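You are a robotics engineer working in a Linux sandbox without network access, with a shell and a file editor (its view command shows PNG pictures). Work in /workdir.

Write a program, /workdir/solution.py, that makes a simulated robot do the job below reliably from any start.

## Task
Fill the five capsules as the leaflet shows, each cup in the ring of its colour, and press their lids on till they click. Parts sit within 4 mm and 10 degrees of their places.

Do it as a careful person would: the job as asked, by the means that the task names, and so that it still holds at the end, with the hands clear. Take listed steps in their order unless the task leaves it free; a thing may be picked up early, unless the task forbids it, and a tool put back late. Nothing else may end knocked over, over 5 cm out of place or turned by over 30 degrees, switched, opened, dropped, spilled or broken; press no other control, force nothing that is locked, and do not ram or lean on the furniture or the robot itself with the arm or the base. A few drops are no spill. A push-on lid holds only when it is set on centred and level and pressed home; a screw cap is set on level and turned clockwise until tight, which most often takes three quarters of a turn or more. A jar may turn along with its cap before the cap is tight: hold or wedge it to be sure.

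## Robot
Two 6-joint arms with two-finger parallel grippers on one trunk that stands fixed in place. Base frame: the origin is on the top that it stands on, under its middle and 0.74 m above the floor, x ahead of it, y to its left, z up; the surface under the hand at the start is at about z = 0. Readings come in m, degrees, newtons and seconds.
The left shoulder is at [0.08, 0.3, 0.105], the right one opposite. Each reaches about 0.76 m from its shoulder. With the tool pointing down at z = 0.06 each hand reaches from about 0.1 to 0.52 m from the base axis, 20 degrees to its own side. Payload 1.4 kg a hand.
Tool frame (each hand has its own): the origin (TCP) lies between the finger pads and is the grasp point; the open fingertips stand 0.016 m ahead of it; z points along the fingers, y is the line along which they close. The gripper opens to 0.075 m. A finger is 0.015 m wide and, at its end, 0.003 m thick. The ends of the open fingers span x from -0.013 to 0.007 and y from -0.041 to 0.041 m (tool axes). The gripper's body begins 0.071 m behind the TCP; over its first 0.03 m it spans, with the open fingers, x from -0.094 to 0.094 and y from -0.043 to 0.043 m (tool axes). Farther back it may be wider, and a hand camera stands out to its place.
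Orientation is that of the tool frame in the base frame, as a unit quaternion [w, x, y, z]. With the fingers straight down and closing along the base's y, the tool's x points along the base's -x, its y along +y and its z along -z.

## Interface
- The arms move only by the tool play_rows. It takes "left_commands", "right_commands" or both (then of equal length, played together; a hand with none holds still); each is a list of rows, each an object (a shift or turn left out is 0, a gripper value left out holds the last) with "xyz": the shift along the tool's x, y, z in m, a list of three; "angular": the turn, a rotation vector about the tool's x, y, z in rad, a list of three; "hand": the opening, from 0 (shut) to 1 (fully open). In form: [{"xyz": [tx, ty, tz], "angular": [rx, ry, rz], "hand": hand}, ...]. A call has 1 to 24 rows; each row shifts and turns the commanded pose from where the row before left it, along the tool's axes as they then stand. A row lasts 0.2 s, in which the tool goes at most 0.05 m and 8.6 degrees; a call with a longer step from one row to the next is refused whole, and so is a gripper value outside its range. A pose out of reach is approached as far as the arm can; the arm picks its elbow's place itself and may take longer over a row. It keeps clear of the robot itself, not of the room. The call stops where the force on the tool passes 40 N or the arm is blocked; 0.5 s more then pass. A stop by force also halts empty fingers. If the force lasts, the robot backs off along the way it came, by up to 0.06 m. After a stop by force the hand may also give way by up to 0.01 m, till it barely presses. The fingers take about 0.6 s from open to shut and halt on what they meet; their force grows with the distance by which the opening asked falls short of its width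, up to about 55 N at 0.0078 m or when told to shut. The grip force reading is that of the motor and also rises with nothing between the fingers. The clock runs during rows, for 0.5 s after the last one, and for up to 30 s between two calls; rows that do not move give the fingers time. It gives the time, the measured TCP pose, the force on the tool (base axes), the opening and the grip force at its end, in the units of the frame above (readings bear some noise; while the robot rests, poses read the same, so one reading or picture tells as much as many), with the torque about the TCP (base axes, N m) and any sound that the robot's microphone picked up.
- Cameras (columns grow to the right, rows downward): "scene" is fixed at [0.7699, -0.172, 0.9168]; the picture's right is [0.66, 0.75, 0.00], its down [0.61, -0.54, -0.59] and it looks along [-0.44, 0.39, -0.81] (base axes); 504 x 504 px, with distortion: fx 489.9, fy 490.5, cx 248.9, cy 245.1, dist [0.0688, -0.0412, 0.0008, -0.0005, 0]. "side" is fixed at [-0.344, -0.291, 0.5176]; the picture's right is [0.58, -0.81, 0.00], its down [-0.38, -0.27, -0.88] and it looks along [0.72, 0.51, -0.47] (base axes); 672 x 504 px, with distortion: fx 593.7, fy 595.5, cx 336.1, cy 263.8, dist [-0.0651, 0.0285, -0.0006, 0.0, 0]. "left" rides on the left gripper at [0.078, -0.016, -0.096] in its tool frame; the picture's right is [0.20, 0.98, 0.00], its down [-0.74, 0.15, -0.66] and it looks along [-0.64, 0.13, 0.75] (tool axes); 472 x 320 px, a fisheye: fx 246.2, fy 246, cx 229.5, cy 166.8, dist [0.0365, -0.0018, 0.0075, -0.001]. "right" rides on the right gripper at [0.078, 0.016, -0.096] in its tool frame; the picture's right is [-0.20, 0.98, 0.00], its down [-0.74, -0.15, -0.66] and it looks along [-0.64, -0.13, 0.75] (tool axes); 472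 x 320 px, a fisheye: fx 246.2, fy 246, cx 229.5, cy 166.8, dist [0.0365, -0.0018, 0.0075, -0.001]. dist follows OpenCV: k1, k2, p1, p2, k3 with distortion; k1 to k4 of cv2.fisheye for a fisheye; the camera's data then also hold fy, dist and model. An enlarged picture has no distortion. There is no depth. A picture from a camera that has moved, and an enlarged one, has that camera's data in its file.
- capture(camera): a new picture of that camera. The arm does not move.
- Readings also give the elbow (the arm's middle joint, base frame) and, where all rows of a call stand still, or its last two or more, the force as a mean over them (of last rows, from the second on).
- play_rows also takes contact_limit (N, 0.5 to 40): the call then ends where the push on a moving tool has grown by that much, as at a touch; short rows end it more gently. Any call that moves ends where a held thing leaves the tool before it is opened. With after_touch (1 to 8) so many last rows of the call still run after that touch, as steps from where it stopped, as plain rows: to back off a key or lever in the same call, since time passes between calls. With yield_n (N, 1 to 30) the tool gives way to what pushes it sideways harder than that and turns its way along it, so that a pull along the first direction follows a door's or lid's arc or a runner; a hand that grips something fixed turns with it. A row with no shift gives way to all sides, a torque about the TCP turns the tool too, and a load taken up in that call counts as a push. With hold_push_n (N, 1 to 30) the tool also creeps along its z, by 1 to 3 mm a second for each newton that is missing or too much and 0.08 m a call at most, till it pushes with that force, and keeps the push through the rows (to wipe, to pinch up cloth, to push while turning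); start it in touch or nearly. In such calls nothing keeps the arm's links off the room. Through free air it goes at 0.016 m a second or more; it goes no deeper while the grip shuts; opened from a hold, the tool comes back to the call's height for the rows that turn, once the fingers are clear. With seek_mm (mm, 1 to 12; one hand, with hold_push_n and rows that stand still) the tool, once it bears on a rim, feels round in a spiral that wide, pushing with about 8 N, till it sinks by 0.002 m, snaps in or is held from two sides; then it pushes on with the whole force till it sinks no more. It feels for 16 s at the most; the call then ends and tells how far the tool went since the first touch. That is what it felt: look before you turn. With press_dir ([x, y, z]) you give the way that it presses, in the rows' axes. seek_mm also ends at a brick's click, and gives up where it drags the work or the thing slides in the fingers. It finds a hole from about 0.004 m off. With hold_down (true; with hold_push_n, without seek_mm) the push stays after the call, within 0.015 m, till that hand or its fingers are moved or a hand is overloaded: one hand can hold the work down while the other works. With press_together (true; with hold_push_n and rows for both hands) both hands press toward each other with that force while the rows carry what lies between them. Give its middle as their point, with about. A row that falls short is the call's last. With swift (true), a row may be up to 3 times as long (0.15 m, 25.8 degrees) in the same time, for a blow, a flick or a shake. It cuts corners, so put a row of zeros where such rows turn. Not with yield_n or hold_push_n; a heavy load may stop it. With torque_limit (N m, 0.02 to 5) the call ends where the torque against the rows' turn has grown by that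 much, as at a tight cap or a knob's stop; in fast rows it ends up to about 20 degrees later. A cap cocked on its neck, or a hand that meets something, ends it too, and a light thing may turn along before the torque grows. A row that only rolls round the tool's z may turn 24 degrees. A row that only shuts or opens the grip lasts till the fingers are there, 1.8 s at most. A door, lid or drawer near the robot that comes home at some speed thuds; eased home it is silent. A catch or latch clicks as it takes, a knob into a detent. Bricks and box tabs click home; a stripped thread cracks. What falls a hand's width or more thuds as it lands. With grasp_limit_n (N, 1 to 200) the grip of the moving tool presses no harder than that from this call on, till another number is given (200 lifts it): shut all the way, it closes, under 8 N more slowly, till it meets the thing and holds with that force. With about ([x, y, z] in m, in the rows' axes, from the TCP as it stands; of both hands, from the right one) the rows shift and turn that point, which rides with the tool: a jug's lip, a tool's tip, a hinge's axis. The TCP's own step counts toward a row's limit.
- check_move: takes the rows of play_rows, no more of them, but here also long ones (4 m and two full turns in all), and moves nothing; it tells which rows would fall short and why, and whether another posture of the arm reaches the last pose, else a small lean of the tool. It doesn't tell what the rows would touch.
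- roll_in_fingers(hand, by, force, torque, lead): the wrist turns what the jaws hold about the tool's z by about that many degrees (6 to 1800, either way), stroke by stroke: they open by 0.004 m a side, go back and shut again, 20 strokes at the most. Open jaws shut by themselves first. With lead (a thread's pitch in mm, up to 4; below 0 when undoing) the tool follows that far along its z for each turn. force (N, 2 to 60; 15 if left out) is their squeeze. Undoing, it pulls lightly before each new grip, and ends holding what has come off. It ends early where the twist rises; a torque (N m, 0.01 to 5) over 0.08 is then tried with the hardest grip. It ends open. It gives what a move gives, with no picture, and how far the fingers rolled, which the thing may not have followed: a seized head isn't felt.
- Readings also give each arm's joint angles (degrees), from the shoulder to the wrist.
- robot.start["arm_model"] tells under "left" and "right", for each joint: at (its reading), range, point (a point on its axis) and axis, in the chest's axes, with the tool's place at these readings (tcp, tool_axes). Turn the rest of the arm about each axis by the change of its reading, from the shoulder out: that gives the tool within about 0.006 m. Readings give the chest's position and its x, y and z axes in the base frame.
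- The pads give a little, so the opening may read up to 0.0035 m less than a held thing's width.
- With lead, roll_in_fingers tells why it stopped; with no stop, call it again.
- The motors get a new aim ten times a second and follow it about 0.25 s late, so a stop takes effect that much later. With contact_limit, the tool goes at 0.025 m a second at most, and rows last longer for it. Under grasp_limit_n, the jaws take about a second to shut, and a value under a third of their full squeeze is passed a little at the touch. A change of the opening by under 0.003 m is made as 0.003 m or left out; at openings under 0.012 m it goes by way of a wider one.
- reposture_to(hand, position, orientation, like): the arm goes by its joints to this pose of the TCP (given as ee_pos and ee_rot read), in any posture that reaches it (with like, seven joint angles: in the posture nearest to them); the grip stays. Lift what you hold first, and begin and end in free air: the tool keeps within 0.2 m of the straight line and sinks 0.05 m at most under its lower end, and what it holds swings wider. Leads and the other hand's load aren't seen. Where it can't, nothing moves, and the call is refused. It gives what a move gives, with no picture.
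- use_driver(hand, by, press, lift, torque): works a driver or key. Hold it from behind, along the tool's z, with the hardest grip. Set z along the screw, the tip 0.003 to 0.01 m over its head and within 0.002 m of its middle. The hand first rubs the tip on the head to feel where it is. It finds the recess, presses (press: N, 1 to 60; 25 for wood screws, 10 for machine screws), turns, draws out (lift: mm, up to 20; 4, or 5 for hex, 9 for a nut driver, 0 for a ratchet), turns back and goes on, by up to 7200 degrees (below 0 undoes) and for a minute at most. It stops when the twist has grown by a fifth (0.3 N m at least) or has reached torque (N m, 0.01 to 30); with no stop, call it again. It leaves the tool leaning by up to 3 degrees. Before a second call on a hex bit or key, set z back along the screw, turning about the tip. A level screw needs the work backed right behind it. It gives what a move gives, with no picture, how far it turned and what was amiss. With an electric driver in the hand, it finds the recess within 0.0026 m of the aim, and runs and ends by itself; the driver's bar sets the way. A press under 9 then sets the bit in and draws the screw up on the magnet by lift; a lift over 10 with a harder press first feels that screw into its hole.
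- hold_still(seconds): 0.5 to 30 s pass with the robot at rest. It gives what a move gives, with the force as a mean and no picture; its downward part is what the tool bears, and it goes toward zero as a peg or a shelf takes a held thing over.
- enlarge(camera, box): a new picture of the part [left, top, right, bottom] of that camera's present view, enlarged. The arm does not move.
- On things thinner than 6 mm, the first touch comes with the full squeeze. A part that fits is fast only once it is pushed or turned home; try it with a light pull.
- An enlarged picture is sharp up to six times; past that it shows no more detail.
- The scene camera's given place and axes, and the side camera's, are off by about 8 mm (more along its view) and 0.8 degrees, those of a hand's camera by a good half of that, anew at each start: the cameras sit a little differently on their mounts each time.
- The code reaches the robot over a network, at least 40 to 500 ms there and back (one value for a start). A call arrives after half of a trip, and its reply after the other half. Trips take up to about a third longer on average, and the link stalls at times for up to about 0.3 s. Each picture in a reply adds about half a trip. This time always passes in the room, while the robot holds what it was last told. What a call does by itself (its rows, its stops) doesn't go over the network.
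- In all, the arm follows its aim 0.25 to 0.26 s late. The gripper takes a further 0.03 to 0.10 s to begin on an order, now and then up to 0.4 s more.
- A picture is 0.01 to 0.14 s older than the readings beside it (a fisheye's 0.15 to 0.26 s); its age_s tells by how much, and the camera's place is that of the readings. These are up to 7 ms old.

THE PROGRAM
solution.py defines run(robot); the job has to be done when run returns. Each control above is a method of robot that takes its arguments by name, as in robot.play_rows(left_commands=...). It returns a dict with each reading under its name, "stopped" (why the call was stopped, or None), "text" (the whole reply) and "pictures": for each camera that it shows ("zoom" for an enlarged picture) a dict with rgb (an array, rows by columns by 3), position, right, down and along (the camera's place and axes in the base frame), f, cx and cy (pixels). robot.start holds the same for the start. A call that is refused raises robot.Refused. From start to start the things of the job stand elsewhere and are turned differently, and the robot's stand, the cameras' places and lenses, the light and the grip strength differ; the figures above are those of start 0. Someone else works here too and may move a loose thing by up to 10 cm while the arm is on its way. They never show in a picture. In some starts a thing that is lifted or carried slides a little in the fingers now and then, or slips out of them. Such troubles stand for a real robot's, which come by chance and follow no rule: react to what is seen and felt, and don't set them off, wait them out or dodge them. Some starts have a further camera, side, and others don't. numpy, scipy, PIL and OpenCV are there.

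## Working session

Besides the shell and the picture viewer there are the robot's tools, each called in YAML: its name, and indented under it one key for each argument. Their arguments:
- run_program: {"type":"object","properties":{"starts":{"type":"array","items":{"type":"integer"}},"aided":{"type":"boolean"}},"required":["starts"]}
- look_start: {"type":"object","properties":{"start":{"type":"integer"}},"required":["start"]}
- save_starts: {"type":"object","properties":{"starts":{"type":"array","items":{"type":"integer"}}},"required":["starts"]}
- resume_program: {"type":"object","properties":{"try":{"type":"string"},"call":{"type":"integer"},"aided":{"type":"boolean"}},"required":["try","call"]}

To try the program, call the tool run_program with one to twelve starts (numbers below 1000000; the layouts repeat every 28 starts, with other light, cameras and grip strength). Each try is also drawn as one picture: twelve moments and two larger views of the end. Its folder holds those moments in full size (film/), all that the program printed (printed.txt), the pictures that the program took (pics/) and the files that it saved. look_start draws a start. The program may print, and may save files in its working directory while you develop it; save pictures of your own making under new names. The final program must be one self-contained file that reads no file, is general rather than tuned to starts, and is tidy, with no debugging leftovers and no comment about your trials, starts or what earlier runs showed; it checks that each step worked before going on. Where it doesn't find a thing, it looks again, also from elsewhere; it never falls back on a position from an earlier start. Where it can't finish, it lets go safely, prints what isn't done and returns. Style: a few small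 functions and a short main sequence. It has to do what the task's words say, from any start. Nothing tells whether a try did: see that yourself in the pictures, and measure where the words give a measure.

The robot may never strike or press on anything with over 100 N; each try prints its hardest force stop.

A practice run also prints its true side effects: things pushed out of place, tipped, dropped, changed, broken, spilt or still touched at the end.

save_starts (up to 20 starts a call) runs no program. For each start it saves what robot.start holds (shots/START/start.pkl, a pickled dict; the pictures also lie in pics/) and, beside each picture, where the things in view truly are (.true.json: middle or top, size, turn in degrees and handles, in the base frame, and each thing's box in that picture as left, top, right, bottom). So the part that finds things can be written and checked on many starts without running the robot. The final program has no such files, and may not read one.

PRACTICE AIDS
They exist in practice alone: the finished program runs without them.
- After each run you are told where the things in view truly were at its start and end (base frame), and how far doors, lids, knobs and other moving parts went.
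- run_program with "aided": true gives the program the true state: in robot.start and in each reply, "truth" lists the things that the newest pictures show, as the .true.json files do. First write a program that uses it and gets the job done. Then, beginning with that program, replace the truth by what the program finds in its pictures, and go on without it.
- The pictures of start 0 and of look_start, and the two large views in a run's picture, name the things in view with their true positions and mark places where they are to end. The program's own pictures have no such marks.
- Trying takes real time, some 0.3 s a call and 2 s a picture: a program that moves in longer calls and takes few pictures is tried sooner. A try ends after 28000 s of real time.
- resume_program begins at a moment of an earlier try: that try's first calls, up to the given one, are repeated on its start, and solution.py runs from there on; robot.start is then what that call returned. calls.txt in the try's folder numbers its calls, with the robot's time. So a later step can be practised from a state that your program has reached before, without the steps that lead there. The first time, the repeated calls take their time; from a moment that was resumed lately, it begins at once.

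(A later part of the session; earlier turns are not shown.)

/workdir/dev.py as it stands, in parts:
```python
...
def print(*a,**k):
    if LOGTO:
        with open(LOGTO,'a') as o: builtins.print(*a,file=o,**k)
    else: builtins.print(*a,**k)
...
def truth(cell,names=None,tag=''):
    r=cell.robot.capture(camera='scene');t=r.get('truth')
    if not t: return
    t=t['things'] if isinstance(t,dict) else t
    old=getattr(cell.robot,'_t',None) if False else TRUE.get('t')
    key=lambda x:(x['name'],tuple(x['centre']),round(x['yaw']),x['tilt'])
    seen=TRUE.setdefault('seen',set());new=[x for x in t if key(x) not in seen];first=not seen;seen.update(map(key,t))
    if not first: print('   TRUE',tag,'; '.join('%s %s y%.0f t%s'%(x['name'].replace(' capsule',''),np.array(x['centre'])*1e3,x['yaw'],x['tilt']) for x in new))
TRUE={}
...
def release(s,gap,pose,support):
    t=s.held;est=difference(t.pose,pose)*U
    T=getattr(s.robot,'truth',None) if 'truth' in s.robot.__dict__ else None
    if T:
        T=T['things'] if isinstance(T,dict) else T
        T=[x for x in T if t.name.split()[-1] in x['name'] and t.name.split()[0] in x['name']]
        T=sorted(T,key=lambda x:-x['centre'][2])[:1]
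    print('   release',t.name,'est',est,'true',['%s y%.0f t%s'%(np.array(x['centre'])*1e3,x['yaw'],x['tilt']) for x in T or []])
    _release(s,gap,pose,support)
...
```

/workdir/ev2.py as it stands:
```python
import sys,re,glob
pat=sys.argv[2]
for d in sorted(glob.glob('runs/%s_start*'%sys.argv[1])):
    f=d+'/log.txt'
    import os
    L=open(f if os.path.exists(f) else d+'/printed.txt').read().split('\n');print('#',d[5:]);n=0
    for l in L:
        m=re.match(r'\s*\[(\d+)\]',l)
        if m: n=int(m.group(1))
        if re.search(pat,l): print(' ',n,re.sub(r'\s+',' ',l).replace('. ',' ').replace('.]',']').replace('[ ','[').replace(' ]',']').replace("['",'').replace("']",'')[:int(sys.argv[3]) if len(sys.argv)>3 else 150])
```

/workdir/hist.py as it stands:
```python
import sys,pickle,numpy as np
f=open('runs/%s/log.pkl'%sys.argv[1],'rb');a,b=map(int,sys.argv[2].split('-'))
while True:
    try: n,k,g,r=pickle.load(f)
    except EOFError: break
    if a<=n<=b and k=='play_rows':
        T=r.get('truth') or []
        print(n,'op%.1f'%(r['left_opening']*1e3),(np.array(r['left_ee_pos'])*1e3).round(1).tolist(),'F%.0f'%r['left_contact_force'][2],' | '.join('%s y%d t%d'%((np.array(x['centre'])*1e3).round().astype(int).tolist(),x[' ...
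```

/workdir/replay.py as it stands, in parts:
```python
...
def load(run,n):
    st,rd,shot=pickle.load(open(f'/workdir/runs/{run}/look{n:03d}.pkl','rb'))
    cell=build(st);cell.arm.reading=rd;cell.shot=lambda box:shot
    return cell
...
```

run_program:
  starts: [28,29,34,36,38,40,41,44]
  aided: true

```text
start 28: the program ran to its end; ended at 913 s after 625 calls; force stops 0; side effects: none; picture: runs/039_start28/film.png
truly, at the start (base frame, m): capsule holder middle [0.368, 0.142, 0.024], turned -135.0 degrees; green capsule cup middle [0.54, 0.367, 0.021], turned -135.0 degrees; toy duck middle [0.55, 0.27, 0.017], turned -135.0 degrees; pink capsule cup middle [0.638, 0.357, 0.021], turned -135.0 degrees; toy die middle [0.284, 0.004, 0.015], turned -135.0 degrees; blue capsule cup middle [0.584, 0.411, 0.021], turned -135.0 degrees; toy car middle [0.506, 0.226, 0.014], turned -135.0 degrees; red capsule cup middle [0.452, 0.28, 0.021], turned -135.0 degrees; star eraser middle [0.241, -0.041, 0.014], turned -135.0 degrees; yellow capsule cup middle [0.496, 0.323, 0.021], turned -135.0 degrees; bouncy ball middle [0.594, 0.313, 0.017], turned -135.0 degrees; clear capsule lid middle [0.152, -0.128, 0.019], turned -135.0 degrees; clear capsule lid middle [0.23, 0.058, 0.019], turned -135.0 degrees; clear capsule lid middle [0.186, 0.014, 0.019], turned -135.0 degrees; clear capsule lid middle [0.142, -0.03, 0.019], turned -135.0 degrees; clear capsule lid middle [0.098, -0.074, 0.019], turned -135.0 degrees
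truly, at the end (base frame, m): capsule holder middle [0.368, 0.142, 0.024], turned -135.0 degrees; green capsule cup middle [0.437, 0.167, 0.043], turned -164.0 degrees; toy duck middle [0.436, 0.166, 0.042], turned -137.0 degrees; pink capsule cup middle [0.389, 0.12, 0.043], turned -164.0 degrees; toy die middle [0.391, 0.125, 0.04], turned -139.0 degrees; blue capsule cup middle [0.341, 0.071, 0.043], turned 167.0 degrees; toy car middle [0.341, 0.07, 0.039], turned -134.0 degrees; red capsule cup middle [0.37, 0.187, 0.043], turned -156.0 degrees; star eraser middle [0.37, 0.187, 0.039], turned -136.0 degrees; yellow capsule cup middle [0.322, 0.139, 0.043], turned -178.0 degrees; bouncy ball middle [0.322, 0.139, 0.042], turned -164.0 degrees; clear capsule lid middle [0.389, 0.12, 0.065], turned -87.0 degrees; clear capsule lid middle [0.322, 0.139, 0.065], turned -106.0 degrees; clear capsule lid middle [0.37, 0.187, 0.065], turned -66.0 degrees; clear capsule lid middle [0.341, 0.071, 0.065], turned -84.0 degrees; clear capsule lid middle [0.437, 0.167, 0.065], turned -64.0 degrees
faults ["the die is in its cup, but doesn't sit in the middle or is turned"]

start 29: the program ran to its end; ended at 1131 s after 666 calls; force stops 0; side effects: none; picture: runs/039_start29/film.png
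truly, at the start (base frame, m): capsule holder middle [0.368, 0.141, 0.024], turned -135.0 degrees; green capsule cup middle [0.54, 0.367, 0.021], turned -135.0 degrees; toy duck middle [0.549, 0.269, 0.017], turned -135.0 degrees; pink capsule cup middle [0.637, 0.357, 0.021], turned -135.0 degrees; toy die middle [0.284, 0.004, 0.015], turned -135.0 degrees; blue capsule cup middle [0.583, 0.411, 0.021], turned -135.0 degrees; toy car middle [0.506, 0.226, 0.014], turned -135.0 degrees; red capsule cup middle [0.452, 0.279, 0.021], turned -135.0 degrees; star eraser middle [0.241, -0.041, 0.014], turned -135.0 degrees; yellow capsule cup middle [0.496, 0.323, 0.021], turned -135.0 degrees; bouncy ball middle [0.593, 0.313, 0.017], turned -135.0 degrees; clear capsule lid middle [0.152, -0.128, 0.019], turned -135.0 degrees; clear capsule lid middle [0.23, 0.057, 0.019], turned -135.0 degrees; clear capsule lid middle [0.186, 0.013, 0.019], turned -135.0 degrees; clear capsule lid middle [0.142, -0.03, 0.019], turned -135.0 degrees; clear capsule lid middle [0.098, -0.074, 0.019], turned -135.0 degrees
truly, at the end (base frame, m): capsule holder middle [0.368, 0.141, 0.024], turned -135.0 degrees; green capsule cup middle [0.438, 0.168, 0.043], turned -162.0 degrees; toy duck middle [0.438, 0.165, 0.042], turned -137.0 degrees; pink capsule cup middle [0.389, 0.119, 0.043], turned -165.0 degrees; toy die middle [0.389, 0.118, 0.04], turned -137.0 degrees; blue capsule cup middle [0.342, 0.071, 0.043], turned 176.0 degrees; toy car middle [0.342, 0.071, 0.039], turned -135.0 degrees; red capsule cup middle [0.369, 0.187, 0.043], turned -159.0 degrees; star eraser middle [0.37, 0.186, 0.039], turned -134.0 degrees; yellow capsule cup middle [0.321, 0.139, 0.043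], turned -165.0 degrees; bouncy ball middle [0.32, 0.14, 0.042], turned -167.0 degrees; clear capsule lid middle [0.389, 0.119, 0.065], turned -85.0 degrees; clear capsule lid middle [0.321, 0.139, 0.065], turned -106.0 degrees; clear capsule lid middle [0.369, 0.187, 0.065], turned -64.0 degrees; clear capsule lid middle [0.342, 0.071, 0.065], turned -83.0 degrees; clear capsule lid middle [0.438, 0.168, 0.065], turned -62.0 degrees
faults []

start 34: the program crashed; ended at 359 s after 251 calls; force stops 0; side effects: none; picture: runs/039_start34/film.png
truly, at the start (base frame, m): capsule holder middle [0.368, 0.141, 0.024], turned -135.0 degrees; green capsule cup middle [0.54, 0.367, 0.021], turned -135.0 degrees; toy duck middle [0.549, 0.269, 0.017], turned -135.0 degrees; pink capsule cup middle [0.637, 0.357, 0.021], turned -135.0 degrees; toy die middle [0.284, 0.004, 0.015], turned -135.0 degrees; blue capsule cup middle [0.583, 0.411, 0.021], turned -135.0 degrees; toy car middle [0.506, 0.226, 0.014], turned -135.0 degrees; red capsule cup middle [0.452, 0.279, 0.021], turned -135.0 degrees; star eraser middle [0.241, -0.041, 0.014], turned -135.0 degrees; yellow capsule cup middle [0.496, 0.323, 0.021], turned -135.0 degrees; bouncy ball middle [0.593, 0.313, 0.017], turned -135.0 degrees; clear capsule lid middle [0.152, -0.128, 0.019], turned -135.0 degrees; clear capsule lid middle [0.23, 0.057, 0.019], turned -135.0 degrees; clear capsule lid middle [0.186, 0.013, 0.019], turned -135.0 degrees; clear capsule lid middle [0.142, -0.03, 0.019], turned -135.0 degrees; clear capsule lid middle [0.098, -0.074, 0.019], turned -135.0 degrees
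truly, at the end (base frame, m): capsule holder middle [0.368, 0.141, 0.024], turned -135.0 degrees; green capsule cup middle [0.437, 0.167, 0.043], turned -165.0 degrees; toy duck middle [0.438, 0.166, 0.042], turned -134.0 degrees; pink capsule cup middle [0.389, 0.119, 0.043], turned -168.0 degrees; toy die middle [0.284, 0.004, 0.015], turned -135.0 degrees; blue capsule cup middle [0.342, 0.071, 0.043], turned -178.0 degrees; toy car middle [0.506, 0.226, 0.014], turned -135.0 degrees; red capsule cup middle [0.37, 0.186, 0.043], turned -157.0 degrees; star eraser middle [0.241, -0.041, 0.014], turned -135.0 degrees; yellow capsule cup middle [0.321, 0.139, 0.043], turned -170.0 degrees; bouncy ball middle [0.593, 0.313, 0.017], turned -135.0 degrees; clear capsule lid middle [0.152, -0.128, 0.019], turned -135.0 degrees; clear capsule lid middle [0.23, 0.057, 0.019], turned -135.0 degrees; clear capsule lid middle [0.186, 0.013, 0.019], turned -135.0 degrees; clear capsule lid middle [0.142, -0.03, 0.019], turned -135.0 degrees; clear capsule lid middle [0.098, -0.074, 0.019], turned -135.0 degrees
Traceback (most recent call last):
  File "solution.py", line 1433, in run
    _run(Spy(robot));truth(CELL);verdict(CELL);builtins.print('faults',CELL.faults)
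    ~~~~^^^^^^^^^^^^
  File "solution.py", line 1283, in run
    fill_capsules(cell, to_do)
    ~~~~~~~~~~~~~^^^^^^^^^^^^^
  File "solution.py", line 1270, in fill_capsules
    if to_do[colour][:1] == [step] and attempt(cell, step, colour):
                                       ~~~~~~~^^^^^^^^^^^^^^^^^^^^
  File "solution.py", line 1426, in attempt
    ok=_attempt(cell,step,c);truth(cell);save(cell,'%s %s %s'%(step.__name__,c,ok));return ok
                             ~~~~~^^^^^^
  File "solution.py", line 1392, in truth
    seen=TRUE.setdefault('seen',set());new=[x for x in t if key(x) not in seen];first=not seen;seen.update(map(key,t))
                                                            ~~~^^^
  File "solution.py", line 1391, in <lambda>
    key=lambda x:(x['name'],tuple(x['centre']),round(x['yaw']),x['tilt'])
                                                     ~^^^^^^^
KeyError: 'yaw'

start 36: the program ran to its end; ended at 1115 s after 640 calls; force stops 0; side effects: none; picture: runs/039_start36/film.png
truly, at the start (base frame, m): capsule holder middle [0.368, 0.141, 0.024], turned -135.0 degrees; green capsule cup middle [0.54, 0.367, 0.021], turned -135.0 degrees; toy duck middle [0.549, 0.269, 0.017], turned -135.0 degrees; pink capsule cup middle [0.637, 0.357, 0.021], turned -135.0 degrees; toy die middle [0.284, 0.004, 0.015], turned -135.0 degrees; blue capsule cup middle [0.583, 0.411, 0.021], turned -135.0 degrees; toy car middle [0.506, 0.226, 0.014], turned -135.0 degrees; red capsule cup middle [0.452, 0.279, 0.021], turned -135.0 degrees; star eraser middle [0.241, -0.041, 0.014], turned -135.0 degrees; yellow capsule cup middle [0.496, 0.323, 0.021], turned -135.0 degrees; bouncy ball middle [0.593, 0.313, 0.017],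 turned -135.0 degrees; clear capsule lid middle [0.152, -0.128, 0.019], turned -135.0 degrees; clear capsule lid middle [0.23, 0.057, 0.019], turned -135.0 degrees; clear capsule lid middle [0.186, 0.013, 0.019], turned -135.0 degrees; clear capsule lid middle [0.142, -0.03, 0.019], turned -135.0 degrees; clear capsule lid middle [0.098, -0.074, 0.019], turned -135.0 degrees
truly, at the end (base frame, m): capsule holder middle [0.367, 0.142, 0.024], turned -135.0 degrees; green capsule cup middle [0.437, 0.167, 0.043], turned -162.0 degrees; toy duck middle [0.433, 0.166, 0.042], turned -133.0 degrees; pink capsule cup middle [0.388, 0.12, 0.043], turned -165.0 degrees; toy die middle [0.389, 0.119, 0.04], turned -135.0 degrees; blue capsule cup middle [0.341, 0.072, 0.043], turned 168.0 degrees; toy car middle [0.341, 0.073, 0.039], turned -132.0 degrees; red capsule cup middle [0.369, 0.187, 0.043], turned -159.0 degrees; star eraser middle [0.369, 0.187, 0.039], turned -136.0 degrees; yellow capsule cup middle [0.32, 0.139, 0.043], turned -165.0 degrees; bouncy ball middle [0.319, 0.14, 0.042], turned -169.0 degrees; clear capsule lid middle [0.388, 0.12, 0.065], turned -76.0 degrees; clear capsule lid middle [0.32, 0.139, 0.065], turned -106.0 degrees; clear capsule lid middle [0.369, 0.187, 0.065], turned -67.0 degrees; clear capsule lid middle [0.341, 0.072, 0.065], turned -84.0 degrees; clear capsule lid middle [0.437, 0.167, 0.065], turned -67.0 degrees
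faults []

start 38: the program ran to its end; ended at 1244 s after 665 calls; force stops 0; side effects: none; picture: runs/039_start38/film.png
truly, at the start (base frame, m): capsule holder middle [0.368, 0.141, 0.024], turned -135.0 degrees; green capsule cup middle [0.54, 0.367, 0.021], turned -135.0 degrees; toy duck middle [0.549, 0.269, 0.017], turned -135.0 degrees; pink capsule cup middle [0.637, 0.357, 0.021], turned -135.0 degrees; toy die middle [0.284, 0.004, 0.015], turned -135.0 degrees; blue capsule cup middle [0.583, 0.411, 0.021], turned -135.0 degrees; toy car middle [0.506, 0.226, 0.014], turned -135.0 degrees; red capsule cup middle [0.452, 0.279, 0.021], turned -135.0 degrees; star eraser middle [0.241, -0.041, 0.014], turned -135.0 degrees; yellow capsule cup middle [0.496, 0.323, 0.021], turned -135.0 degrees; bouncy ball middle [0.593, 0.313, 0.017], turned -135.0 degrees; clear capsule lid middle [0.152, -0.128, 0.019], turned -135.0 degrees; clear capsule lid middle [0.23, 0.057, 0.019], turned -135.0 degrees; clear capsule lid middle [0.186, 0.013, 0.019], turned -135.0 degrees; clear capsule lid middle [0.142, -0.03, 0.019], turned -135.0 degrees; clear capsule lid middle [0.098, -0.074, 0.019], turned -135.0 degrees
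truly, at the end (base frame, m): capsule holder middle [0.367, 0.142, 0.024], turned -135.0 degrees; green capsule cup middle [0.437, 0.168, 0.043], turned -160.0 degrees; toy duck middle [0.436, 0.167, 0.042], turned -135.0 degrees; pink capsule cup middle [0.389, 0.12, 0.043], turned -168.0 degrees; toy die middle [0.388, 0.122, 0.04], turned -132.0 degrees; blue capsule cup middle [0.34, 0.072, 0.043], turned 167.0 degrees; toy car middle [0.341, 0.072, 0.039], turned -135.0 degrees; red capsule cup middle [0.369, 0.187, 0.043], turned -160.0 degrees; star eraser middle [0.368, 0.187, 0.039], turned -137.0 degrees; yellow capsule cup middle [0.321, 0.14, 0.043], turned -171.0 degrees; bouncy ball middle [0.32, 0.14, 0.042], turned -172.0 degrees; clear capsule lid middle [0.389, 0.12, 0.065], turned -91.0 degrees; clear capsule lid middle [0.321, 0.14, 0.065], turned -110.0 degrees; clear capsule lid middle [0.369, 0.187, 0.065], turned -71.0 degrees; clear capsule lid middle [0.34, 0.072, 0.065], turned -89.0 degrees; clear capsule lid middle [0.437, 0.168, 0.065], turned -68.0 degrees
faults []

start 40: the program ran to its end; ended at 985 s after 650 calls; force stops 0; side effects: none; picture: runs/039_start40/film.png
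truly, at the start (base frame, m): capsule holder middle [0.368, 0.141, 0.024], turned -135.0 degrees; green capsule cup middle [0.54, 0.367, 0.021], turned -135.0 degrees; toy duck middle [0.549, 0.269, 0.017], turned -135.0 degrees; pink capsule cup middle [0.637, 0.357, 0.021], turned -135.0 degrees; toy die middle [0.284, 0.004, 0.015], turned -135.0 degrees; blue capsule cup middle [0.583, 0.411, 0.021], turned -135.0 degrees; toy car middle [0.506, 0.226, 0.014], turned -135.0 degrees; red capsule cup middle [0.452, 0.279, 0.021], turned -135.0 degrees; star eraser middle [0.241, -0.041, 0.014], turned -135.0 degrees; yellow capsule cup middle [0.496, 0.323, 0.021], turned -135.0 degrees; bouncy ball middle [0.593, 0.313, 0.017], turned -135.0 degrees; clear capsule lid middle [0.152, -0.128, 0.019], turned -135.0 degrees; clear capsule lid middle [0.23, 0.057, 0.019], turned -135.0 degrees; clear capsule lid middle [0.186, 0.013, 0.019], turned -135.0 degrees; clear capsule lid middle [0.142, -0.03, 0.019], turned -135.0 degrees; clear capsule lid middle [0.098, -0.074, 0.019], turned -135.0 degrees
truly, at the end (base frame, m): capsule holder middle [0.367, 0.142, 0.024], turned -135.0 degrees; green capsule cup middle [0.437, 0.168, 0.043], turned -155.0 degrees; toy duck middle [0.437, 0.166, 0.042], turned -135.0 degrees; pink capsule cup middle [0.389, 0.12, 0.043], turned -166.0 degrees; toy die middle [0.388, 0.121, 0.04], turned -132.0 degrees; blue capsule cup middle [0.341, 0.071, 0.043], turned 174.0 degrees; toy car middle [0.34, 0.071, 0.039], turned -136.0 degrees; red capsule cup middle [0.369, 0.188, 0.043], turned -164.0 degrees; star eraser middle [0.369, 0.187, 0.039], turned -137.0 degrees; yellow capsule cup middle [0.32, 0.14, 0.043],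 turned -165.0 degrees; bouncy ball middle [0.32, 0.14, 0.042], turned -161.0 degrees; clear capsule lid middle [0.388, 0.12, 0.065], turned -89.0 degrees; clear capsule lid middle [0.32, 0.14, 0.065], turned -106.0 degrees; clear capsule lid middle [0.369, 0.188, 0.065], turned -65.0 degrees; clear capsule lid middle [0.341, 0.071, 0.065], turned -85.0 degrees; clear capsule lid middle [0.437, 0.168, 0.065], turned -64.0 degrees
faults []

start 41: the program ran to its end; ended at 1033 s after 597 calls; force stops 0; side effects: none; picture: runs/039_start41/film.png
truly, at the start (base frame, m): capsule holder middle [0.368, 0.141, 0.024], turned -135.0 degrees; green capsule cup middle [0.54, 0.367, 0.021], turned -135.0 degrees; toy duck middle [0.549, 0.269, 0.017], turned -135.0 degrees; pink capsule cup middle [0.637, 0.357, 0.021], turned -135.0 degrees; toy die middle [0.284, 0.004, 0.015], turned -135.0 degrees; blue capsule cup middle [0.583, 0.411, 0.021], turned -135.0 degrees; toy car middle [0.506, 0.226, 0.014], turned -135.0 degrees; red capsule cup middle [0.452, 0.279, 0.021], turned -135.0 degrees; star eraser middle [0.241, -0.041, 0.014], turned -135.0 degrees; yellow capsule cup middle [0.496, 0.323, 0.021], turned -135.0 degrees; bouncy ball middle [0.593, 0.313, 0.017], turned -135.0 degrees; clear capsule lid middle [0.152, -0.128, 0.019], turned -135.0 degrees; clear capsule lid middle [0.23, 0.057, 0.019], turned -135.0 degrees; clear capsule lid middle [0.186, 0.013, 0.019], turned -135.0 degrees; clear capsule lid middle [0.142, -0.03, 0.019], turned -135.0 degrees; clear capsule lid middle [0.098, -0.074, 0.019], turned -135.0 degrees
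truly, at the end (base frame, m): capsule holder middle [0.367, 0.142, 0.024], turned -135.0 degrees; green capsule cup middle [0.437, 0.168, 0.043], turned -155.0 degrees; toy duck middle [0.437, 0.168, 0.042], turned -135.0 degrees; pink capsule cup middle [0.389, 0.12, 0.043], turned -166.0 degrees; toy die middle [0.389, 0.121, 0.04], turned -132.0 degrees; blue capsule cup middle [0.341, 0.072, 0.043], turned 173.0 degrees; toy car middle [0.342, 0.071, 0.039], turned -134.0 degrees; red capsule cup middle [0.369, 0.187, 0.043], turned -157.0 degrees; star eraser middle [0.37, 0.185, 0.039], turned -134.0 degrees; yellow capsule cup middle [0.321, 0.14, 0.043], turned -165.0 degrees; bouncy ball middle [0.321, 0.139, 0.042], turned -169.0 degrees; clear capsule lid middle [0.389, 0.12, 0.065], turned -88.0 degrees; clear capsule lid middle [0.321, 0.14, 0.065], turned -107.0 degrees; clear capsule lid middle [0.369, 0.187, 0.065], turned -66.0 degrees; clear capsule lid middle [0.341, 0.072, 0.065], turned -84.0 degrees; clear capsule lid middle [0.437, 0.168, 0.065], turned -65.0 degrees
faults []

start 44: the program ran to its end; ended at 984 s after 607 calls; force stops 0; side effects: none; picture: runs/039_start44/film.png
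truly, at the start (base frame, m): capsule holder middle [0.368, 0.141, 0.024], turned -135.0 degrees; green capsule cup middle [0.54, 0.367, 0.021], turned -135.0 degrees; toy duck middle [0.549, 0.269, 0.017], turned -135.0 degrees; pink capsule cup middle [0.637, 0.357, 0.021], turned -135.0 degrees; toy die middle [0.284, 0.004, 0.015], turned -135.0 degrees; blue capsule cup middle [0.583, 0.411, 0.021], turned -135.0 degrees; toy car middle [0.506, 0.226, 0.014], turned -135.0 degrees; red capsule cup middle [0.452, 0.279, 0.021], turned -135.0 degrees; star eraser middle [0.241, -0.041, 0.014], turned -135.0 degrees; yellow capsule cup middle [0.496, 0.323, 0.021], turned -135.0 degrees; bouncy ball middle [0.593, 0.313, 0.017], turned -135.0 degrees; clear capsule lid middle [0.152, -0.128, 0.019], turned -135.0 degrees; clear capsule lid middle [0.23, 0.057, 0.019], turned -135.0 degrees; clear capsule lid middle [0.186, 0.013, 0.019], turned -135.0 degrees; clear capsule lid middle [0.142, -0.03, 0.019], turned -135.0 degrees; clear capsule lid middle [0.098, -0.074, 0.019], turned -135.0 degrees
truly, at the end (base frame, m): capsule holder middle [0.367, 0.141, 0.024], turned -135.0 degrees; green capsule cup middle [0.437, 0.166, 0.043], turned -165.0 degrees; toy duck middle [0.437, 0.165, 0.042], turned -134.0 degrees; pink capsule cup middle [0.388, 0.118, 0.043], turned -165.0 degrees; toy die middle [0.388, 0.118, 0.04], turned -137.0 degrees; blue capsule cup middle [0.341, 0.071, 0.043], turned 174.0 degrees; toy car middle [0.341, 0.07, 0.039], turned -134.0 degrees; red capsule cup middle [0.369, 0.187, 0.043], turned -159.0 degrees; star eraser middle [0.37, 0.186, 0.039], turned -135.0 degrees; yellow capsule cup middle [0.321, 0.139, 0.043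], turned -169.0 degrees; bouncy ball middle [0.321, 0.139, 0.042], turned -166.0 degrees; clear capsule lid middle [0.388, 0.118, 0.065], turned -84.0 degrees; clear capsule lid middle [0.321, 0.139, 0.065], turned -104.0 degrees; clear capsule lid middle [0.369, 0.187, 0.065], turned -61.0 degrees; clear capsule lid middle [0.341, 0.071, 0.065], turned -81.0 degrees; clear capsule lid middle [0.437, 0.166, 0.065], turned -61.0 degrees
faults []
```

```bash
cd /workdir && export OMP_NUM_THREADS=1; sed -i "s/round(x\['yaw'\]),x\['tilt'\])/round(x.get('yaw',0)),x.get('tilt'))/; s/x\['yaw'\],x\['tilt'\]) for x in new/x.get('yaw',0),x.get('tilt')) for x in new/; s/x\['yaw'\],x\['tilt'\]) for x in T or/x.get('yaw',0),x.get('tilt')) for x in T or/" dev.py; python ev8.py 039; python ev5.py 039 all 2>&1 | head -60
```

```text
duck
   039_28  op 14.4>18.4 z 77.2 drop -0.3 hold [ 2.3  0.5 21.1] tips  5.0  off x+1.4 y+0.1 | after x+1.4 y+0.1 cup moved +0 +0 +0
   039_29  op 16.2>20.2 z 70.3 drop -0.3 hold [ 2.6  0.5 21. ] tips  5.0  off x+2.1 y+0.8 | after x+2.1 y+0.8 cup moved +0 +0 +0
   039_34  op 16.3>20.3 z 76.6 drop -0.3 hold [ 2.4  0.7 21.5] tips  5.4  off x+0.2 y+1.4 | after x+0.2 y+1.4 cup moved +0 +0 +0
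   039_36  op 16.4>20.3 z 76.9 drop -0.3 hold [ 2.7  0.5 20.7] tips  4.8  off x+0.7 y+0.7 | after x+0.7 y+0.7 cup moved +0 +0 +0
   039_38  op 14.4>18.5 z 81.0 drop -0.3 hold [ 2.9  0.4 20.4] tips  4.6  off x+2.2 y+0.5 | after x+2.2 y+0.5 cup moved +0 +0 +0
   039_40  op 14.0>18.0 z 81.4 drop -0.3 hold [ 3.7  0.4 21.7] tips  6.0  off x+0.0 y+1.4 | after x+0.0 y+1.4 cup moved +0 +0 +0
   039_41  op 16.4>20.3 z 72.2 drop -0.3 hold [ 3.4  0.6 21.4] tips  5.7  off x-0.7 y+0.7 | after x-0.7 y+0.7 cup moved +0 +0 +0
   039_44  op 17.3>21.1 z 74.5 drop -0.3 hold [ 2.3  0.7 21.7] tips  5.6  off x+0.6 y+0.8 | after x+0.6 y+0.8 cup moved +0 +0 +0
die
   039_28  op 17.8>21.9 z 70.6 drop 10.7 hold [ 5.6  0.1 28.6] tips 24.2  off x+0.7 y-0.7 | after x+2.9 y-4.2 cup moved +0 +0 +0
   039_29  op 16.6>20.5 z 65.7 drop -0.3 hold [ 4.7  0.3 28.3] tips 12.6  off x-0.7 y+0.7 | after x-0.7 y+0.7 cup moved +0 +0 +0
   039_36  op 14.7>18.9 z 74.7 drop -0.3 hold [ 5.2 -0.  28.8] tips 13.2  off x-0.7 y-0.7 | after x-0.7 y-0.7 cup moved +0 +0 +0
   039_38  op 14.6>18.7 z 77.3 drop -0.3 hold [ 5.2  0.2 28.8] tips 13.2  off x+0.7 y-0.7 | after x+0.7 y-0.7 cup moved +0 +0 +0
   039_40  op 16.8>20.8 z 75.7 drop -0.3 hold [ 5.7 -0.1 29.6] tips 14.2  off x+0.0 y+0.0 | after x+0.0 y+0.0 cup moved +0 +0 +0
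   039_41  op 16.4>20.6 z 69.5 drop -0.3 hold [ 6.1  0.  29. ] tips 13.7  off x+1.4 y+0.0 | after x+1.4 y+0.0 cup moved +0 +0 +0
   039_44  op 14.7>18.6 z 69.0 drop -0.3 hold [ 5.7 -0.  29. ] tips 13.6  off x+0.6 y+0.8 | after x+0.6 y+0.8 cup moved +0 +0 +0
car
   039_28  op 11.5>15.6 z 69.1 drop -0.3 hold [ 6.  -0.3 27.5] tips 12.3  off x+0.7 y+0.7 | after x+0.7 y+0.7 cup moved +0 +0 +0
   039_29  op 11.2>15.1 z 68.9 drop -0.3 hold [ 5.6 -0.3 26.8] tips 11.5  off x+0.7 y+0.7 | after x+0.7 y+0.7 cup moved +0 +0 +0
   039_36  op 9.1>10.9 z 72.2 drop -0.3 hold [ 6.9 -0.1 28. ] tips 13.1  off x+0.0 y+0.0 | after x+0.0 y+0.0 cup moved +0 +0 +0
   039_38  op 11.5>15.6 z 71.4 drop -0.3 hold [ 6.  -0.2 26.7] tips 11.5  off x+0.8 y+0.6 | after x+0.8 y+0.6 cup moved +0 +0 +0
   039_40  op 12.0>16.0 z 69.8 drop -0.3 hold [ 5.9 -0.1 26.2] tips 11.0  off x+0.7 y+0.7 | after x+0.7 y+0.7 cup moved +0 +0 +0
   039_41  op 11.5>15.4 z 66.3 drop -0.3 hold [ 6.5 -0.2 26.5] tips 11.5  off x+0.7 y+0.7 | after x+0.7 y+0.7 cup moved +0 +0 +0
   039_44  op 11.5>15.4 z 68.5 drop -0.3 hold [ 6.7  0.1 27.1] tips 12.2  off x+2.0 y+0.9 | after x+2.0 y+0.9 cup moved +0 +0 +0
star
   039_28  op 19.3>23.4 z 88.6 drop  0.4 hold [ 3.5 -1.4 24.3] tips  9.1  off x+0.0 y+0.0 | after x+0.0 y+0.0 cup moved +0 +0 +0
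   039_29  op 18.7>22.0 z 83.1 drop  0.4 hold [ 2.5 -1.1 23. ] tips  7.6  off x-1.3 y-0.4 | after x-1.3 y-0.4 cup moved +0 +0 +0
   039_36  op 23.1>26.9 z 89.7 drop  0.4 hold [ 4.5 -1.1 24. ] tips  9.2  off x+0.0 y+0.0 | after x+0.0 y+0.0 cup moved +0 +0 +0
   039_38  op 19.0>23.3 z 96.5 drop  0.4 hold [ 3.7 -1.1 24.7] tips  9.6  off x+0.0 y+0.0 | after x+0.0 y+0.0 cup moved +0 +0 +0
   039_40  op 22.8>26.8 z 92.9 drop  0.4 hold [ 3.4 -1.3 23. ] tips  7.9  off x-1.3 y-0.5 | after x-1.3 y-0.5 cup moved +0 +0 +0
   039_41  op 24.1>28.0 z 88.1 drop  0.4 hold [ 3.4 -1.2 24.4] tips  9.2  off x-2.2 y+0.0 | after x-2.2 y+0.0 cup moved +0 +0 +0
   039_44  op 21.1>25.0 z 88.3 drop  0.4 hold [ 3.5 -1.1 23.5] tips  8.4  off x-0.4 y-0.9 | after x-0.4 y-0.9 cup moved +0 +0 +0
ball
   039_28  op 21.0>25.0 z 90.2 drop -0.5 hold [ 3.5 -0.2 23.9] tips  7.8  off x+0.5 y-0.9 | after x+0.5 y-0.9 cup moved +0 +0 +0
   039_29  op 19.4>23.8 z 85.6 drop -0.5 hold [ 6.3  0.  24.7] tips  9.6  off x+1.4 y-0.3 | after x+1.4 y-0.3 cup moved +0 +0 +0
   039_36  op 23.1>26.9 z 91.1 drop -0.5 hold [ 4.2  0.1 24.2] tips  8.4  off x+0.8 y+0.6 | after x+0.8 y+0.6 cup moved +0 +0 +0
   039_38  op 18.0>22.1 z 97.5 drop -0.5 hold [ 3.6  0.  23.9] tips  7.9  off x+0.9 y+0.5 | after x+0.9 y+0.5 cup moved +0 +0 +0
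   039_40  op 20.8>24.0 z 91.8 drop -0.5 hold [ 3.4 -0.  22.8] tips  6.8  off x+0.9 y+0.5 | after x+0.9 y+0.5 cup moved +0 +0 +0
   039_41  op 21.0>24.8 z 87.1 drop -0.5 hold [ 4.4 -0.  24.4] tips  8.6  off x+0.0 y+0.0 | after x+0.0 y+0.0 cup moved +0 +0 +0
   039_44  op 23.0>26.9 z 88.2 drop -0.5 hold [ 3.8 -0.1 23.1] tips  7.2  off x+0.0 y+0.0 | after x+0.0 y+0.0 cup moved +0 +0 +0
039_start28 snaps [435, 492, 534, 576, 617]
   duck 242(-1,-1 y-2)
   die  274(+0,+1 y+0) 283(+1,-1 y+0 t2 cup t2) 286(+1,+5 y-4)
   car  309(-1,+0 y-1)
   star 349(+0,+0 y-1)
   ball 384(+0,+1 y+0) 616(+0,-1 y+0)
039_start29 snaps [494, 538, 577, 615, 658]
   duck 250(-1,-2 y+0)
   die  289(+0,+1 y+1 cup t2) 297(+0,-1 y-3)
   car  331(-2,-2 y-1) 339(+0,+0 y+0)
   star 384(+1,-1 y+1)
   ball 434(-1,+1 y+0)
039_start34 snaps []
   duck 244(+1,-1 y+1)
   die  
   car  
   star 
   ball 
039_start36 snaps [454, 505, 548, 588, 632]
   duck 237(+0,-1 y+0) 442(-3,-1 y+2)
   die  266(-2,+0 y+0) 273(+1,+0 y+0)
   car  309(+1,+0 y-1) 315(+0,+0 y+4)
   star 351(+0,+0 y-1)
   ball 400(-1,+0 y+0)
039_start38 snaps [472, 527, 574, 611, 657]
   duck 254(-1,-2 y+1)
   die  279(+0,-1 y+0) 286(-1,+1 y-1) 290(+0,+1 y+2 t3 cup t3) 291(+0,+1 y+2)
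   car  320(-1,+0 y-1) 472(+1,-1 y+0)
   star 369(+0,+0 y-1)
   ball 422(-1,+0 y+0)
039_start40 snaps [467, 511, 558, 600, 642]
   duck 268(+1,-1 y+0)
   die  299(-1,+1 y+1)
   car  338(+0,-1 y+0)
   star 379(+1,-1 y-2)
   ball 424(-1,+0 y+0)
039_start41 snaps [427, 465, 508, 552, 589]
   duck 237(+1,+0 y+0)
   die  266(+0,+1 y+0) 463(+0,+1 y+3)
   car  299(+0,+0 y+1)
   star 344(+1,-2 y+1)
   ball 376(+0,+0 y+0)
039_start44 snaps [436, 474, 512, 562, 599]
   duck 237(+0,-1 y+1)
   die  267(-1,+1 y+1) 271(-1,+0 y-2)
   car  297(-1,-1 y+0) 513(+1,-2 y+1)
   star 337(+1,+0 y+0)
   ball 388(+0,+0 y+0)
```

```bash
cd /workdir && export OMP_NUM_THREADS=1; python ev2.py 039 "^(set_cup|put_toy|close_caps|TROUBLE|Stopped)|TEXT.*(leant|stopped|thud)|inspect (die|duck|car|star|ball)" 120 | head -90; python - <<'EOF'
import pickle
f=open('/workdir/runs/039_start34/log.pkl','rb')
while True:
    try: n,k,a,r=pickle.load(f)
    except EOFError: break
print(n,k,[x for x in r['truth'] if 'yaw' not in x])
EOF
```

```text
# 039_start28
  173 set_cup, yellow: a part has moved
  173 TROUBLE call 173 held None tool [494.7 321.5 56.7] opening 0.0588
  248  inspect duck [-0.8 -1.5 0 0 0 -1.2] m1.00 s1.00
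  289  inspect die [3 3.8 -0 0 0 -4.1] m1.00 s1.00
  321  inspect car [0.4 -0.9 -0 -0 0 -1.8] m1.00 s1.00
  355  inspect star [-0.7 1.2 0 -0 -0 -0.3] m1.00 s1.00
  390  inspect ball [-0.4 0 0 -0 -0 0.8] m1.00 s1.00
# 039_start29
  256  inspect duck [-1.9 -2 0 0 -0 -0.7] m1.00 s1.00
  303  inspect die [0.7 -1.2 -0 0 0 -2.1] m1.00 s1.00
  345  inspect car [0.4 -0.8 -0 -0 0 0.1] m1.00 s1.00
  352 put_toy, red: a part has moved
  352 TROUBLE call 352 held None tool [233.5 -26.5 41.5] opening 0.036
  390  inspect star [0.2 0.8 0 0 -0 1.2] m1.00 s1.00
  440  inspect ball [-0.9 0.1 0 -0 -0 -0.3] m1.00 s1.00
# 039_start34
  250  inspect duck [0 -2.2 0 -0 -0 1.6] m1.00 s1.00
# 039_start36
  243  inspect duck [-1.6 -1.5 0 0 -0 0.1] m1.00 s1.00
  283  inspect die [1.3 -0.8 -0 -0 0 -1.3] m1.00 s1.00
  321  inspect car [1.2 0.7 -0 -0 0 3] m1.00 s1.00
  357  inspect star [-0.6 0.9 0 0 -0 -0.6] m1.00 s1.00
  406  inspect ball [-1 -0.1 0 0 -0 1.5] m1.00 s1.00
# 039_start38
  260  inspect duck [-1.2 -2.2 0 0 -0 1.5] m1.00 s1.00
  296  inspect die [0.7 1.2 -0 0 0 1.7] m1.00 s1.00
  332  inspect car [1.2 -0.7 -0 -0 0 -1.4] m1.00 s1.00
  339 put_toy, red: a part has moved
  339 TROUBLE call 339 held None tool [244.1 -53.1 43] opening 0.0355
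  375  inspect star [1.2 0.2 0 -0 -0 -1.2] m1.00 s1.00
  428  inspect ball [-1.2 0.8 0 -0 -0 -1.9] m1.00 s1.00
# 039_start40
  48 set_cup, green: a part has moved
  48 TROUBLE call 48 held None tool [546.4 358.9 58.7] opening 0.06
  274  inspect duck [-0.2 -1.7 0 -0 -0 -0.1] m1.00 s1.00
  311  inspect die [-0.2 0.4 -0 0 0 2.1] m1.00 s1.00
  350  inspect car [0.2 -0.9 -0 -0 0 -0.6] m1.00 s1.00
  385  inspect star [-0.1 0.7 0 0 -0 -1.6] m1.00 s1.00
  430  inspect ball [-0.8 -0.2 0 -0 0 0.3] m1.00 s1.00
# 039_start41
  243  inspect duck [-0.7 -0.3 -0 -0 0 0.1] m1.00 s1.00
  278  inspect die [-0.3 1.4 -0 0 0 3.1] m1.00 s1.00
  311  inspect car [0.9 -1 -0 -0 0 0.6] m1.00 s1.00
  350  inspect star [0.3 -1 0 0 -0 0.8] m1.00 s1.00
  382  inspect ball [-0 -0.2 0 0 -0 1] m1.00 s1.00
# 039_start44
  243  inspect duck [-0.6 -1.2 -0 -0 0 0.9] m1.00 s1.00
  277  inspect die [-0.3 0.4 -0 0 0 -1.5] m1.00 s1.00
  309  inspect car [-0 -0.9 -0 -0 0 1.3] m1.00 s1.00
  343  inspect star [-0.9 1.1 0 0 -0 0.5] m1.00 s1.00
  394  inspect ball [0.9 -0.2 0 0 0 0.8] m1.00 s1.00
251 capture [{'name': 'tea towel', 'centre': [0.318, -0.306, 0.026], 'corners': [[0.268, -0.205, 0.017], [0.177, -0.27, 0.004], [0.386, -0.402, 0.017], [0.43, -0.387, 0.0]], 'top_z': 0.08, 'own_corners': [[0.284, -0.305, 0.002], [0.43, -0.387, 0.0], [0.321, -0.387, 0.012], [0.185, -0.242, 0.001]], 'lies_open': 0.17}]
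```

```bash
cd /workdir && export OMP_NUM_THREADS=1; python hist.py 039_start28 270-289 die pink_cup; sed -n '/== put_toy green/,/== put_toy pink/p' runs/039_start28/log.txt | cut -c1-170;  python hist.py 039_start36 432-456 duck green_cup; python hist.py 039_start29 286-300 die pink_cup;  python hist.py 039_start38 278-294 die pink_cup
```

```text
270 op17.3 [388.3, 121.6, 89.2] F0 [389, 119, 70] y-136 t0 | [391, 121, 43] y-164 t0
272 op17.3 [388.3, 122.3, 89.4] F-0 [390, 120, 70] y-135 t0 | [391, 121, 43] y-164 t0
274 op17.3 [389.0, 124.1, 63.1] F-1 [390, 122, 44] y-135 t0 | [390, 121, 43] y-164 t0
276 op17.3 [389.1, 123.6, 63.3] F-1 [390, 122, 44] y-136 t0 | [390, 121, 43] y-164 t0
277 op17.3 [388.6, 123.0, 63.2] F-0 [390, 121, 44] y-135 t0 | [390, 121, 43] y-164 t0
279 op17.3 [389.0, 122.4, 59.2] F-0 [391, 121, 40] y-134 t0 | [390, 121, 42] y-164 t0
280 op17.5 [389.3, 122.7, 59.3] F0 [391, 121, 40] y-134 t0 | [390, 121, 42] y-164 t0
281 op17.5 [389.3, 122.7, 59.3] F0 [391, 121, 40] y-134 t0 | [390, 121, 42] y-164 t0
282 op17.5 [389.2, 122.4, 59.4] F-1 [391, 121, 40] y-134 t0 | [390, 121, 42] y-164 t0
283 op20.6 [389.3, 122.4, 59.4] F-1 [391, 120, 41] y-135 t2 | [390, 121, 43] y-164 t2
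284 op20.6 [390.2, 122.6, 70.7] F-1 [391, 120, 52] y-135 t2 | [391, 121, 54] y-164 t2
285 op17.8 [390.2, 122.7, 70.7] F-0 [391, 120, 51] y-135 t4 | [391, 119, 43] y-164 t0
286 op21.9 [390.2, 122.7, 70.6] F-1 [392, 124, 40] y-139 t0 | [391, 119, 43] y-164 t0
287 op21.9 [388.7, 122.8, 95.9] F1 [392, 124, 40] y-139 t0 | [391, 119, 43] y-164 t0
288 op21.9 [422.1, 102.0, 119.6] F-2 [392, 124, 40] y-139 t0 | [391, 119, 43] y-164 t0
== put_toy green True: call 249, t=361
 [250] grip 29.0 -> 29.4 mm, 0.0 N
 [253] look 0.2s miss [ 1.9  0.5 -2.3  0.1 -0.2 -0.3] jump [-1.3 -0.6  1.   0.1  0.1  0.2]   
 [255] look 0.2s miss [ 0.8  0.6  2.8 -0.3 -0.1 -0.1] jump [-0.7 -0.7 -0.7  0.1 -0.2 -0.1]   
 [260] look 0.2s miss [-1.8 -1.   0.1  0.1 -0.2 -1.1] jump [ 1.4  1.   0.1 -0.1 -0.1  0.2]   
 [263] look 0.1s miss [-0.2  0.1  0.1  0.5 -0.7  0.2] jump [ 0.3 -0.  -0.   0.  -0.   0.1]   
 [264] grip 0.0 -> 17.3 mm, 13.6 N
 [265] look 0.1s miss [-0. -0. -0.  0.  0. -0.] jump [ 0.   0.  -0.1 -0.  -0.   0. ]   
 [268] look 0.3s miss [-0.1 -0.9  1.  -0.2 -1.  -0.7] jump [0.6 0.7 0.4 0.1 0.6 0.3] hold [ 5.6  0.1 28.6  1.  -0.2] m0.00  
 [271] look 0.3s miss [ 0.6  1.6  0.5 -0.  -0.   0.7] jump [-1.  -1.1  0.3  0.1 -0.2 -0.1] hold [ 5.6  0.1 28.6  0.  -0. ] m0.76  
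 [273] look 0.3s miss [ 0.4  0.9  0.4 -0.2  0.1 -0. ] jump [-0.  -0.1 -0.2 -0.1 -0.  -0.1] hold [ 5.6  0.1 28.6 -0.  -0.2] m0.76  
 [275] look 0.2s miss [-0.3 -1.2  0.6 -0.3 -0.  -0.1] jump [-0.2  0.3  0.3  0.  -0.   0. ] hold [ 5.6  0.1 28.6  0.  -0.3] m0.76  
 [278] look 0.3s miss [-0.1 -0.4  0.4  0.  -0.1 -0. ] jump [ 0.   0.1  0.1  0.  -0.1 -0.1] hold [ 5.6  0.1 28.6  0.1  0. ] m0.76  
 [280] grip 0.0 -> 17.5 mm, 7.1 N
 [281] grip 0.0 -> 17.5 mm, 6.9 N
 [282] grip 0.0 -> 17.5 mm, 5.6 N
   release die est [ 0.1  0.4  3.6 -0.   0.1  0. ] true ['[391. 121.  40.] y-134 t0']
 [283] grip 20.7 -> 20.6 mm, 0.2 N
 [285] grip 16.6 -> 17.8 mm, 2.2 N
 [286] grip 21.8 -> 21.9 mm, 0.1 N
 [289] look 0.2s miss [-0.4  0.8 -1.8  1.   0.2 -0.2] jump [-0.2  0.   0.8 -0.6  0.   0.1]   
   inspect die [ 3.   3.8 -0.   0.   0.  -4.1] m1.00 s1.00
   TRUE  pink cup [391. 119.  43.] y-164 t0; toy die [392. 124.  40.] y-139 t0
== put_toy pink True: call 290, t=417
432 op46.9 [434.2, 161.9, 82.8] F0 [437, 165, 42] y-135 t0 | [437, 166, 43] y-163 t0
434 op46.9 [434.3, 162.0, 82.8] F-1 [437, 165, 42] y-135 t0 | [437, 166, 43] y-163 t0
435 op46.9 [434.3, 161.9, 82.8] F-0 [437, 165, 42] y-135 t0 | [437, 166, 43] y-163 t0
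436 op46.9 [434.3, 161.9, 82.7] F-0 [437, 165, 42] y-135 t0 | [437, 166, 43] y-163 t0
438 op46.9 [434.4, 162.2, 82.6] F0 [437, 165, 42] y-135 t0 | [437, 166, 43] y-163 t0
439 op46.9 [434.3, 161.9, 82.6] F-0 [437, 165, 42] y-135 t0 | [437, 166, 43] y-163 t0
440 op46.9 [434.4, 162.1, 82.5] F-1 [437, 165, 42] y-135 t0 | [437, 166, 43] y-163 t0
442 op46.9 [435.1, 161.6, 75.3] F-1 [434, 165, 42] y-133 t0 | [437, 166, 43] y-161 t0
443 op56.0 [435.0, 161.5, 75.4] F-0 [434, 165, 42] y-133 t0 | [437, 166, 43] y-161 t0
444 op56.0 [434.9, 163.0, 108.2] F-1 [434, 165, 42] y-133 t0 | [437, 166, 43] y-161 t0
446 op0.0 [435.2, 163.0, 108.6] F-2 [434, 165, 42] y-133 t0 | [437, 166, 43] y-161 t0
447 op0.0 [440.1, 161.1, 104.5] F-2 [434, 165, 42] y-133 t0 | [437, 166, 43] y-161 t0
448 op0.0 [440.0, 160.8, 104.6] F0 [434, 165, 42] y-133 t0 | [437, 166, 43] y-161 t0
449 op0.0 [439.3, 160.9, 104.0] F-1 [434, 165, 42] y-133 t0 | [437, 166, 43] y-161 t0
451 op0.0 [439.0, 160.8, 96.7] F1 [434, 165, 42] y-133 t0 | [437, 166, 42] y-161 t0
452 op0.0 [438.1, 160.5, 93.6] F11 [433, 165, 42] y-133 t1 | [437, 166, 42] y-161 t1
453 op0.0 [437.6, 161.3, 91.7] F17 [433, 166, 42] y-133 t0 | [437, 167, 42] y-162 t0
454 op0.0 [438.0, 161.6, 90.3] F21 [433, 166, 42] y-133 t1 | [437, 167, 42] y-162 t1
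455 op0.0 [437.8, 161.5, 93.8] F7 [433, 166, 42] y-133 t1 | [437, 167, 42] y-162 t1
287 op17.3 [389.4, 131.3, 82.8] F0 [388, 119, 69] y-135 t1 | [389, 119, 43] y-163 t0
289 op17.3 [389.2, 131.5, 55.7] F-0 [389, 120, 42] y-134 t0 | [389, 119, 43] y-165 t2
291 op17.3 [389.0, 130.4, 57.1] F-0 [389, 119, 44] y-135 t1 | [389, 119, 43] y-165 t0
293 op17.3 [388.7, 130.6, 54.0] F0 [388, 119, 40] y-135 t0 | [389, 119, 43] y-165 t1
294 op17.3 [388.8, 130.6, 54.1] F1 [388, 119, 41] y-135 t0 | [389, 119, 43] y-165 t0
295 op17.3 [388.8, 130.6, 54.1] F-0 [389, 119, 41] y-135 t0 | [389, 119, 43] y-165 t0
296 op17.6 [388.8, 130.7, 54.1] F1 [389, 119, 41] y-135 t0 | [389, 119, 43] y-165 t0
297 op20.5 [390.0, 129.7, 54.7] F0 [389, 118, 40] y-138 t0 | [389, 119, 43] y-166 t0
298 op20.5 [391.3, 129.2, 65.7] F-1 [389, 118, 40] y-137 t0 | [389, 119, 43] y-166 t0
299 op16.6 [391.3, 129.2, 65.6] F0 [389, 118, 40] y-137 t0 | [389, 119, 43] y-166 t0
300 op20.5 [391.3, 129.2, 65.7] F-0 [389, 118, 40] y-137 t0 | [389, 119, 43] y-166 t0
279 op17.3 [382.3, 114.2, 70.8] F-0 [389, 119, 44] y-135 t1 | [389, 120, 43] y-168 t0
281 op17.3 [382.9, 115.1, 71.0] F-0 [389, 119, 44] y-135 t1 | [389, 120, 43] y-168 t0
282 op17.3 [382.7, 114.8, 70.9] F-0 [389, 119, 44] y-135 t1 | [389, 120, 43] y-168 t0
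283 op17.3 [382.5, 114.7, 70.9] F-2 [389, 119, 44] y-135 t1 | [389, 120, 43] y-168 t0
284 op17.3 [381.5, 114.7, 71.0] F-0 [388, 120, 44] y-135 t1 | [389, 120, 43] y-168 t0
286 op17.3 [381.3, 115.1, 67.2] F0 [388, 120, 41] y-136 t1 | [389, 119, 43] y-169 t1
287 op17.3 [381.3, 115.1, 67.4] F-0 [388, 120, 41] y-136 t1 | [389, 119, 43] y-169 t1
288 op17.5 [381.3, 115.1, 67.4] F0 [388, 120, 41] y-136 t1 | [389, 119, 43] y-169 t1
289 op17.5 [381.1, 114.7, 67.4] F0 [388, 120, 41] y-136 t1 | [389, 119, 43] y-169 t1
290 op20.6 [381.7, 114.4, 67.8] F-1 [389, 121, 41] y-133 t3 | [389, 120, 43] y-169 t3
291 op20.6 [381.7, 114.8, 77.4] F-0 [389, 121, 40] y-133 t0 | [389, 120, 43] y-169 t0
292 op14.6 [381.6, 114.6, 77.3] F-0 [389, 121, 40] y-133 t0 | [389, 120, 43] y-169 t0
293 op18.7 [381.5, 114.4, 77.3] F0 [389, 121, 40] y-133 t0 | [389, 120, 43] y-169 t0
294 op18.7 [381.0, 114.4, 102.2] F-1 [389, 121, 40] y-133 t0 | [389, 120, 43] y-169 t0
```

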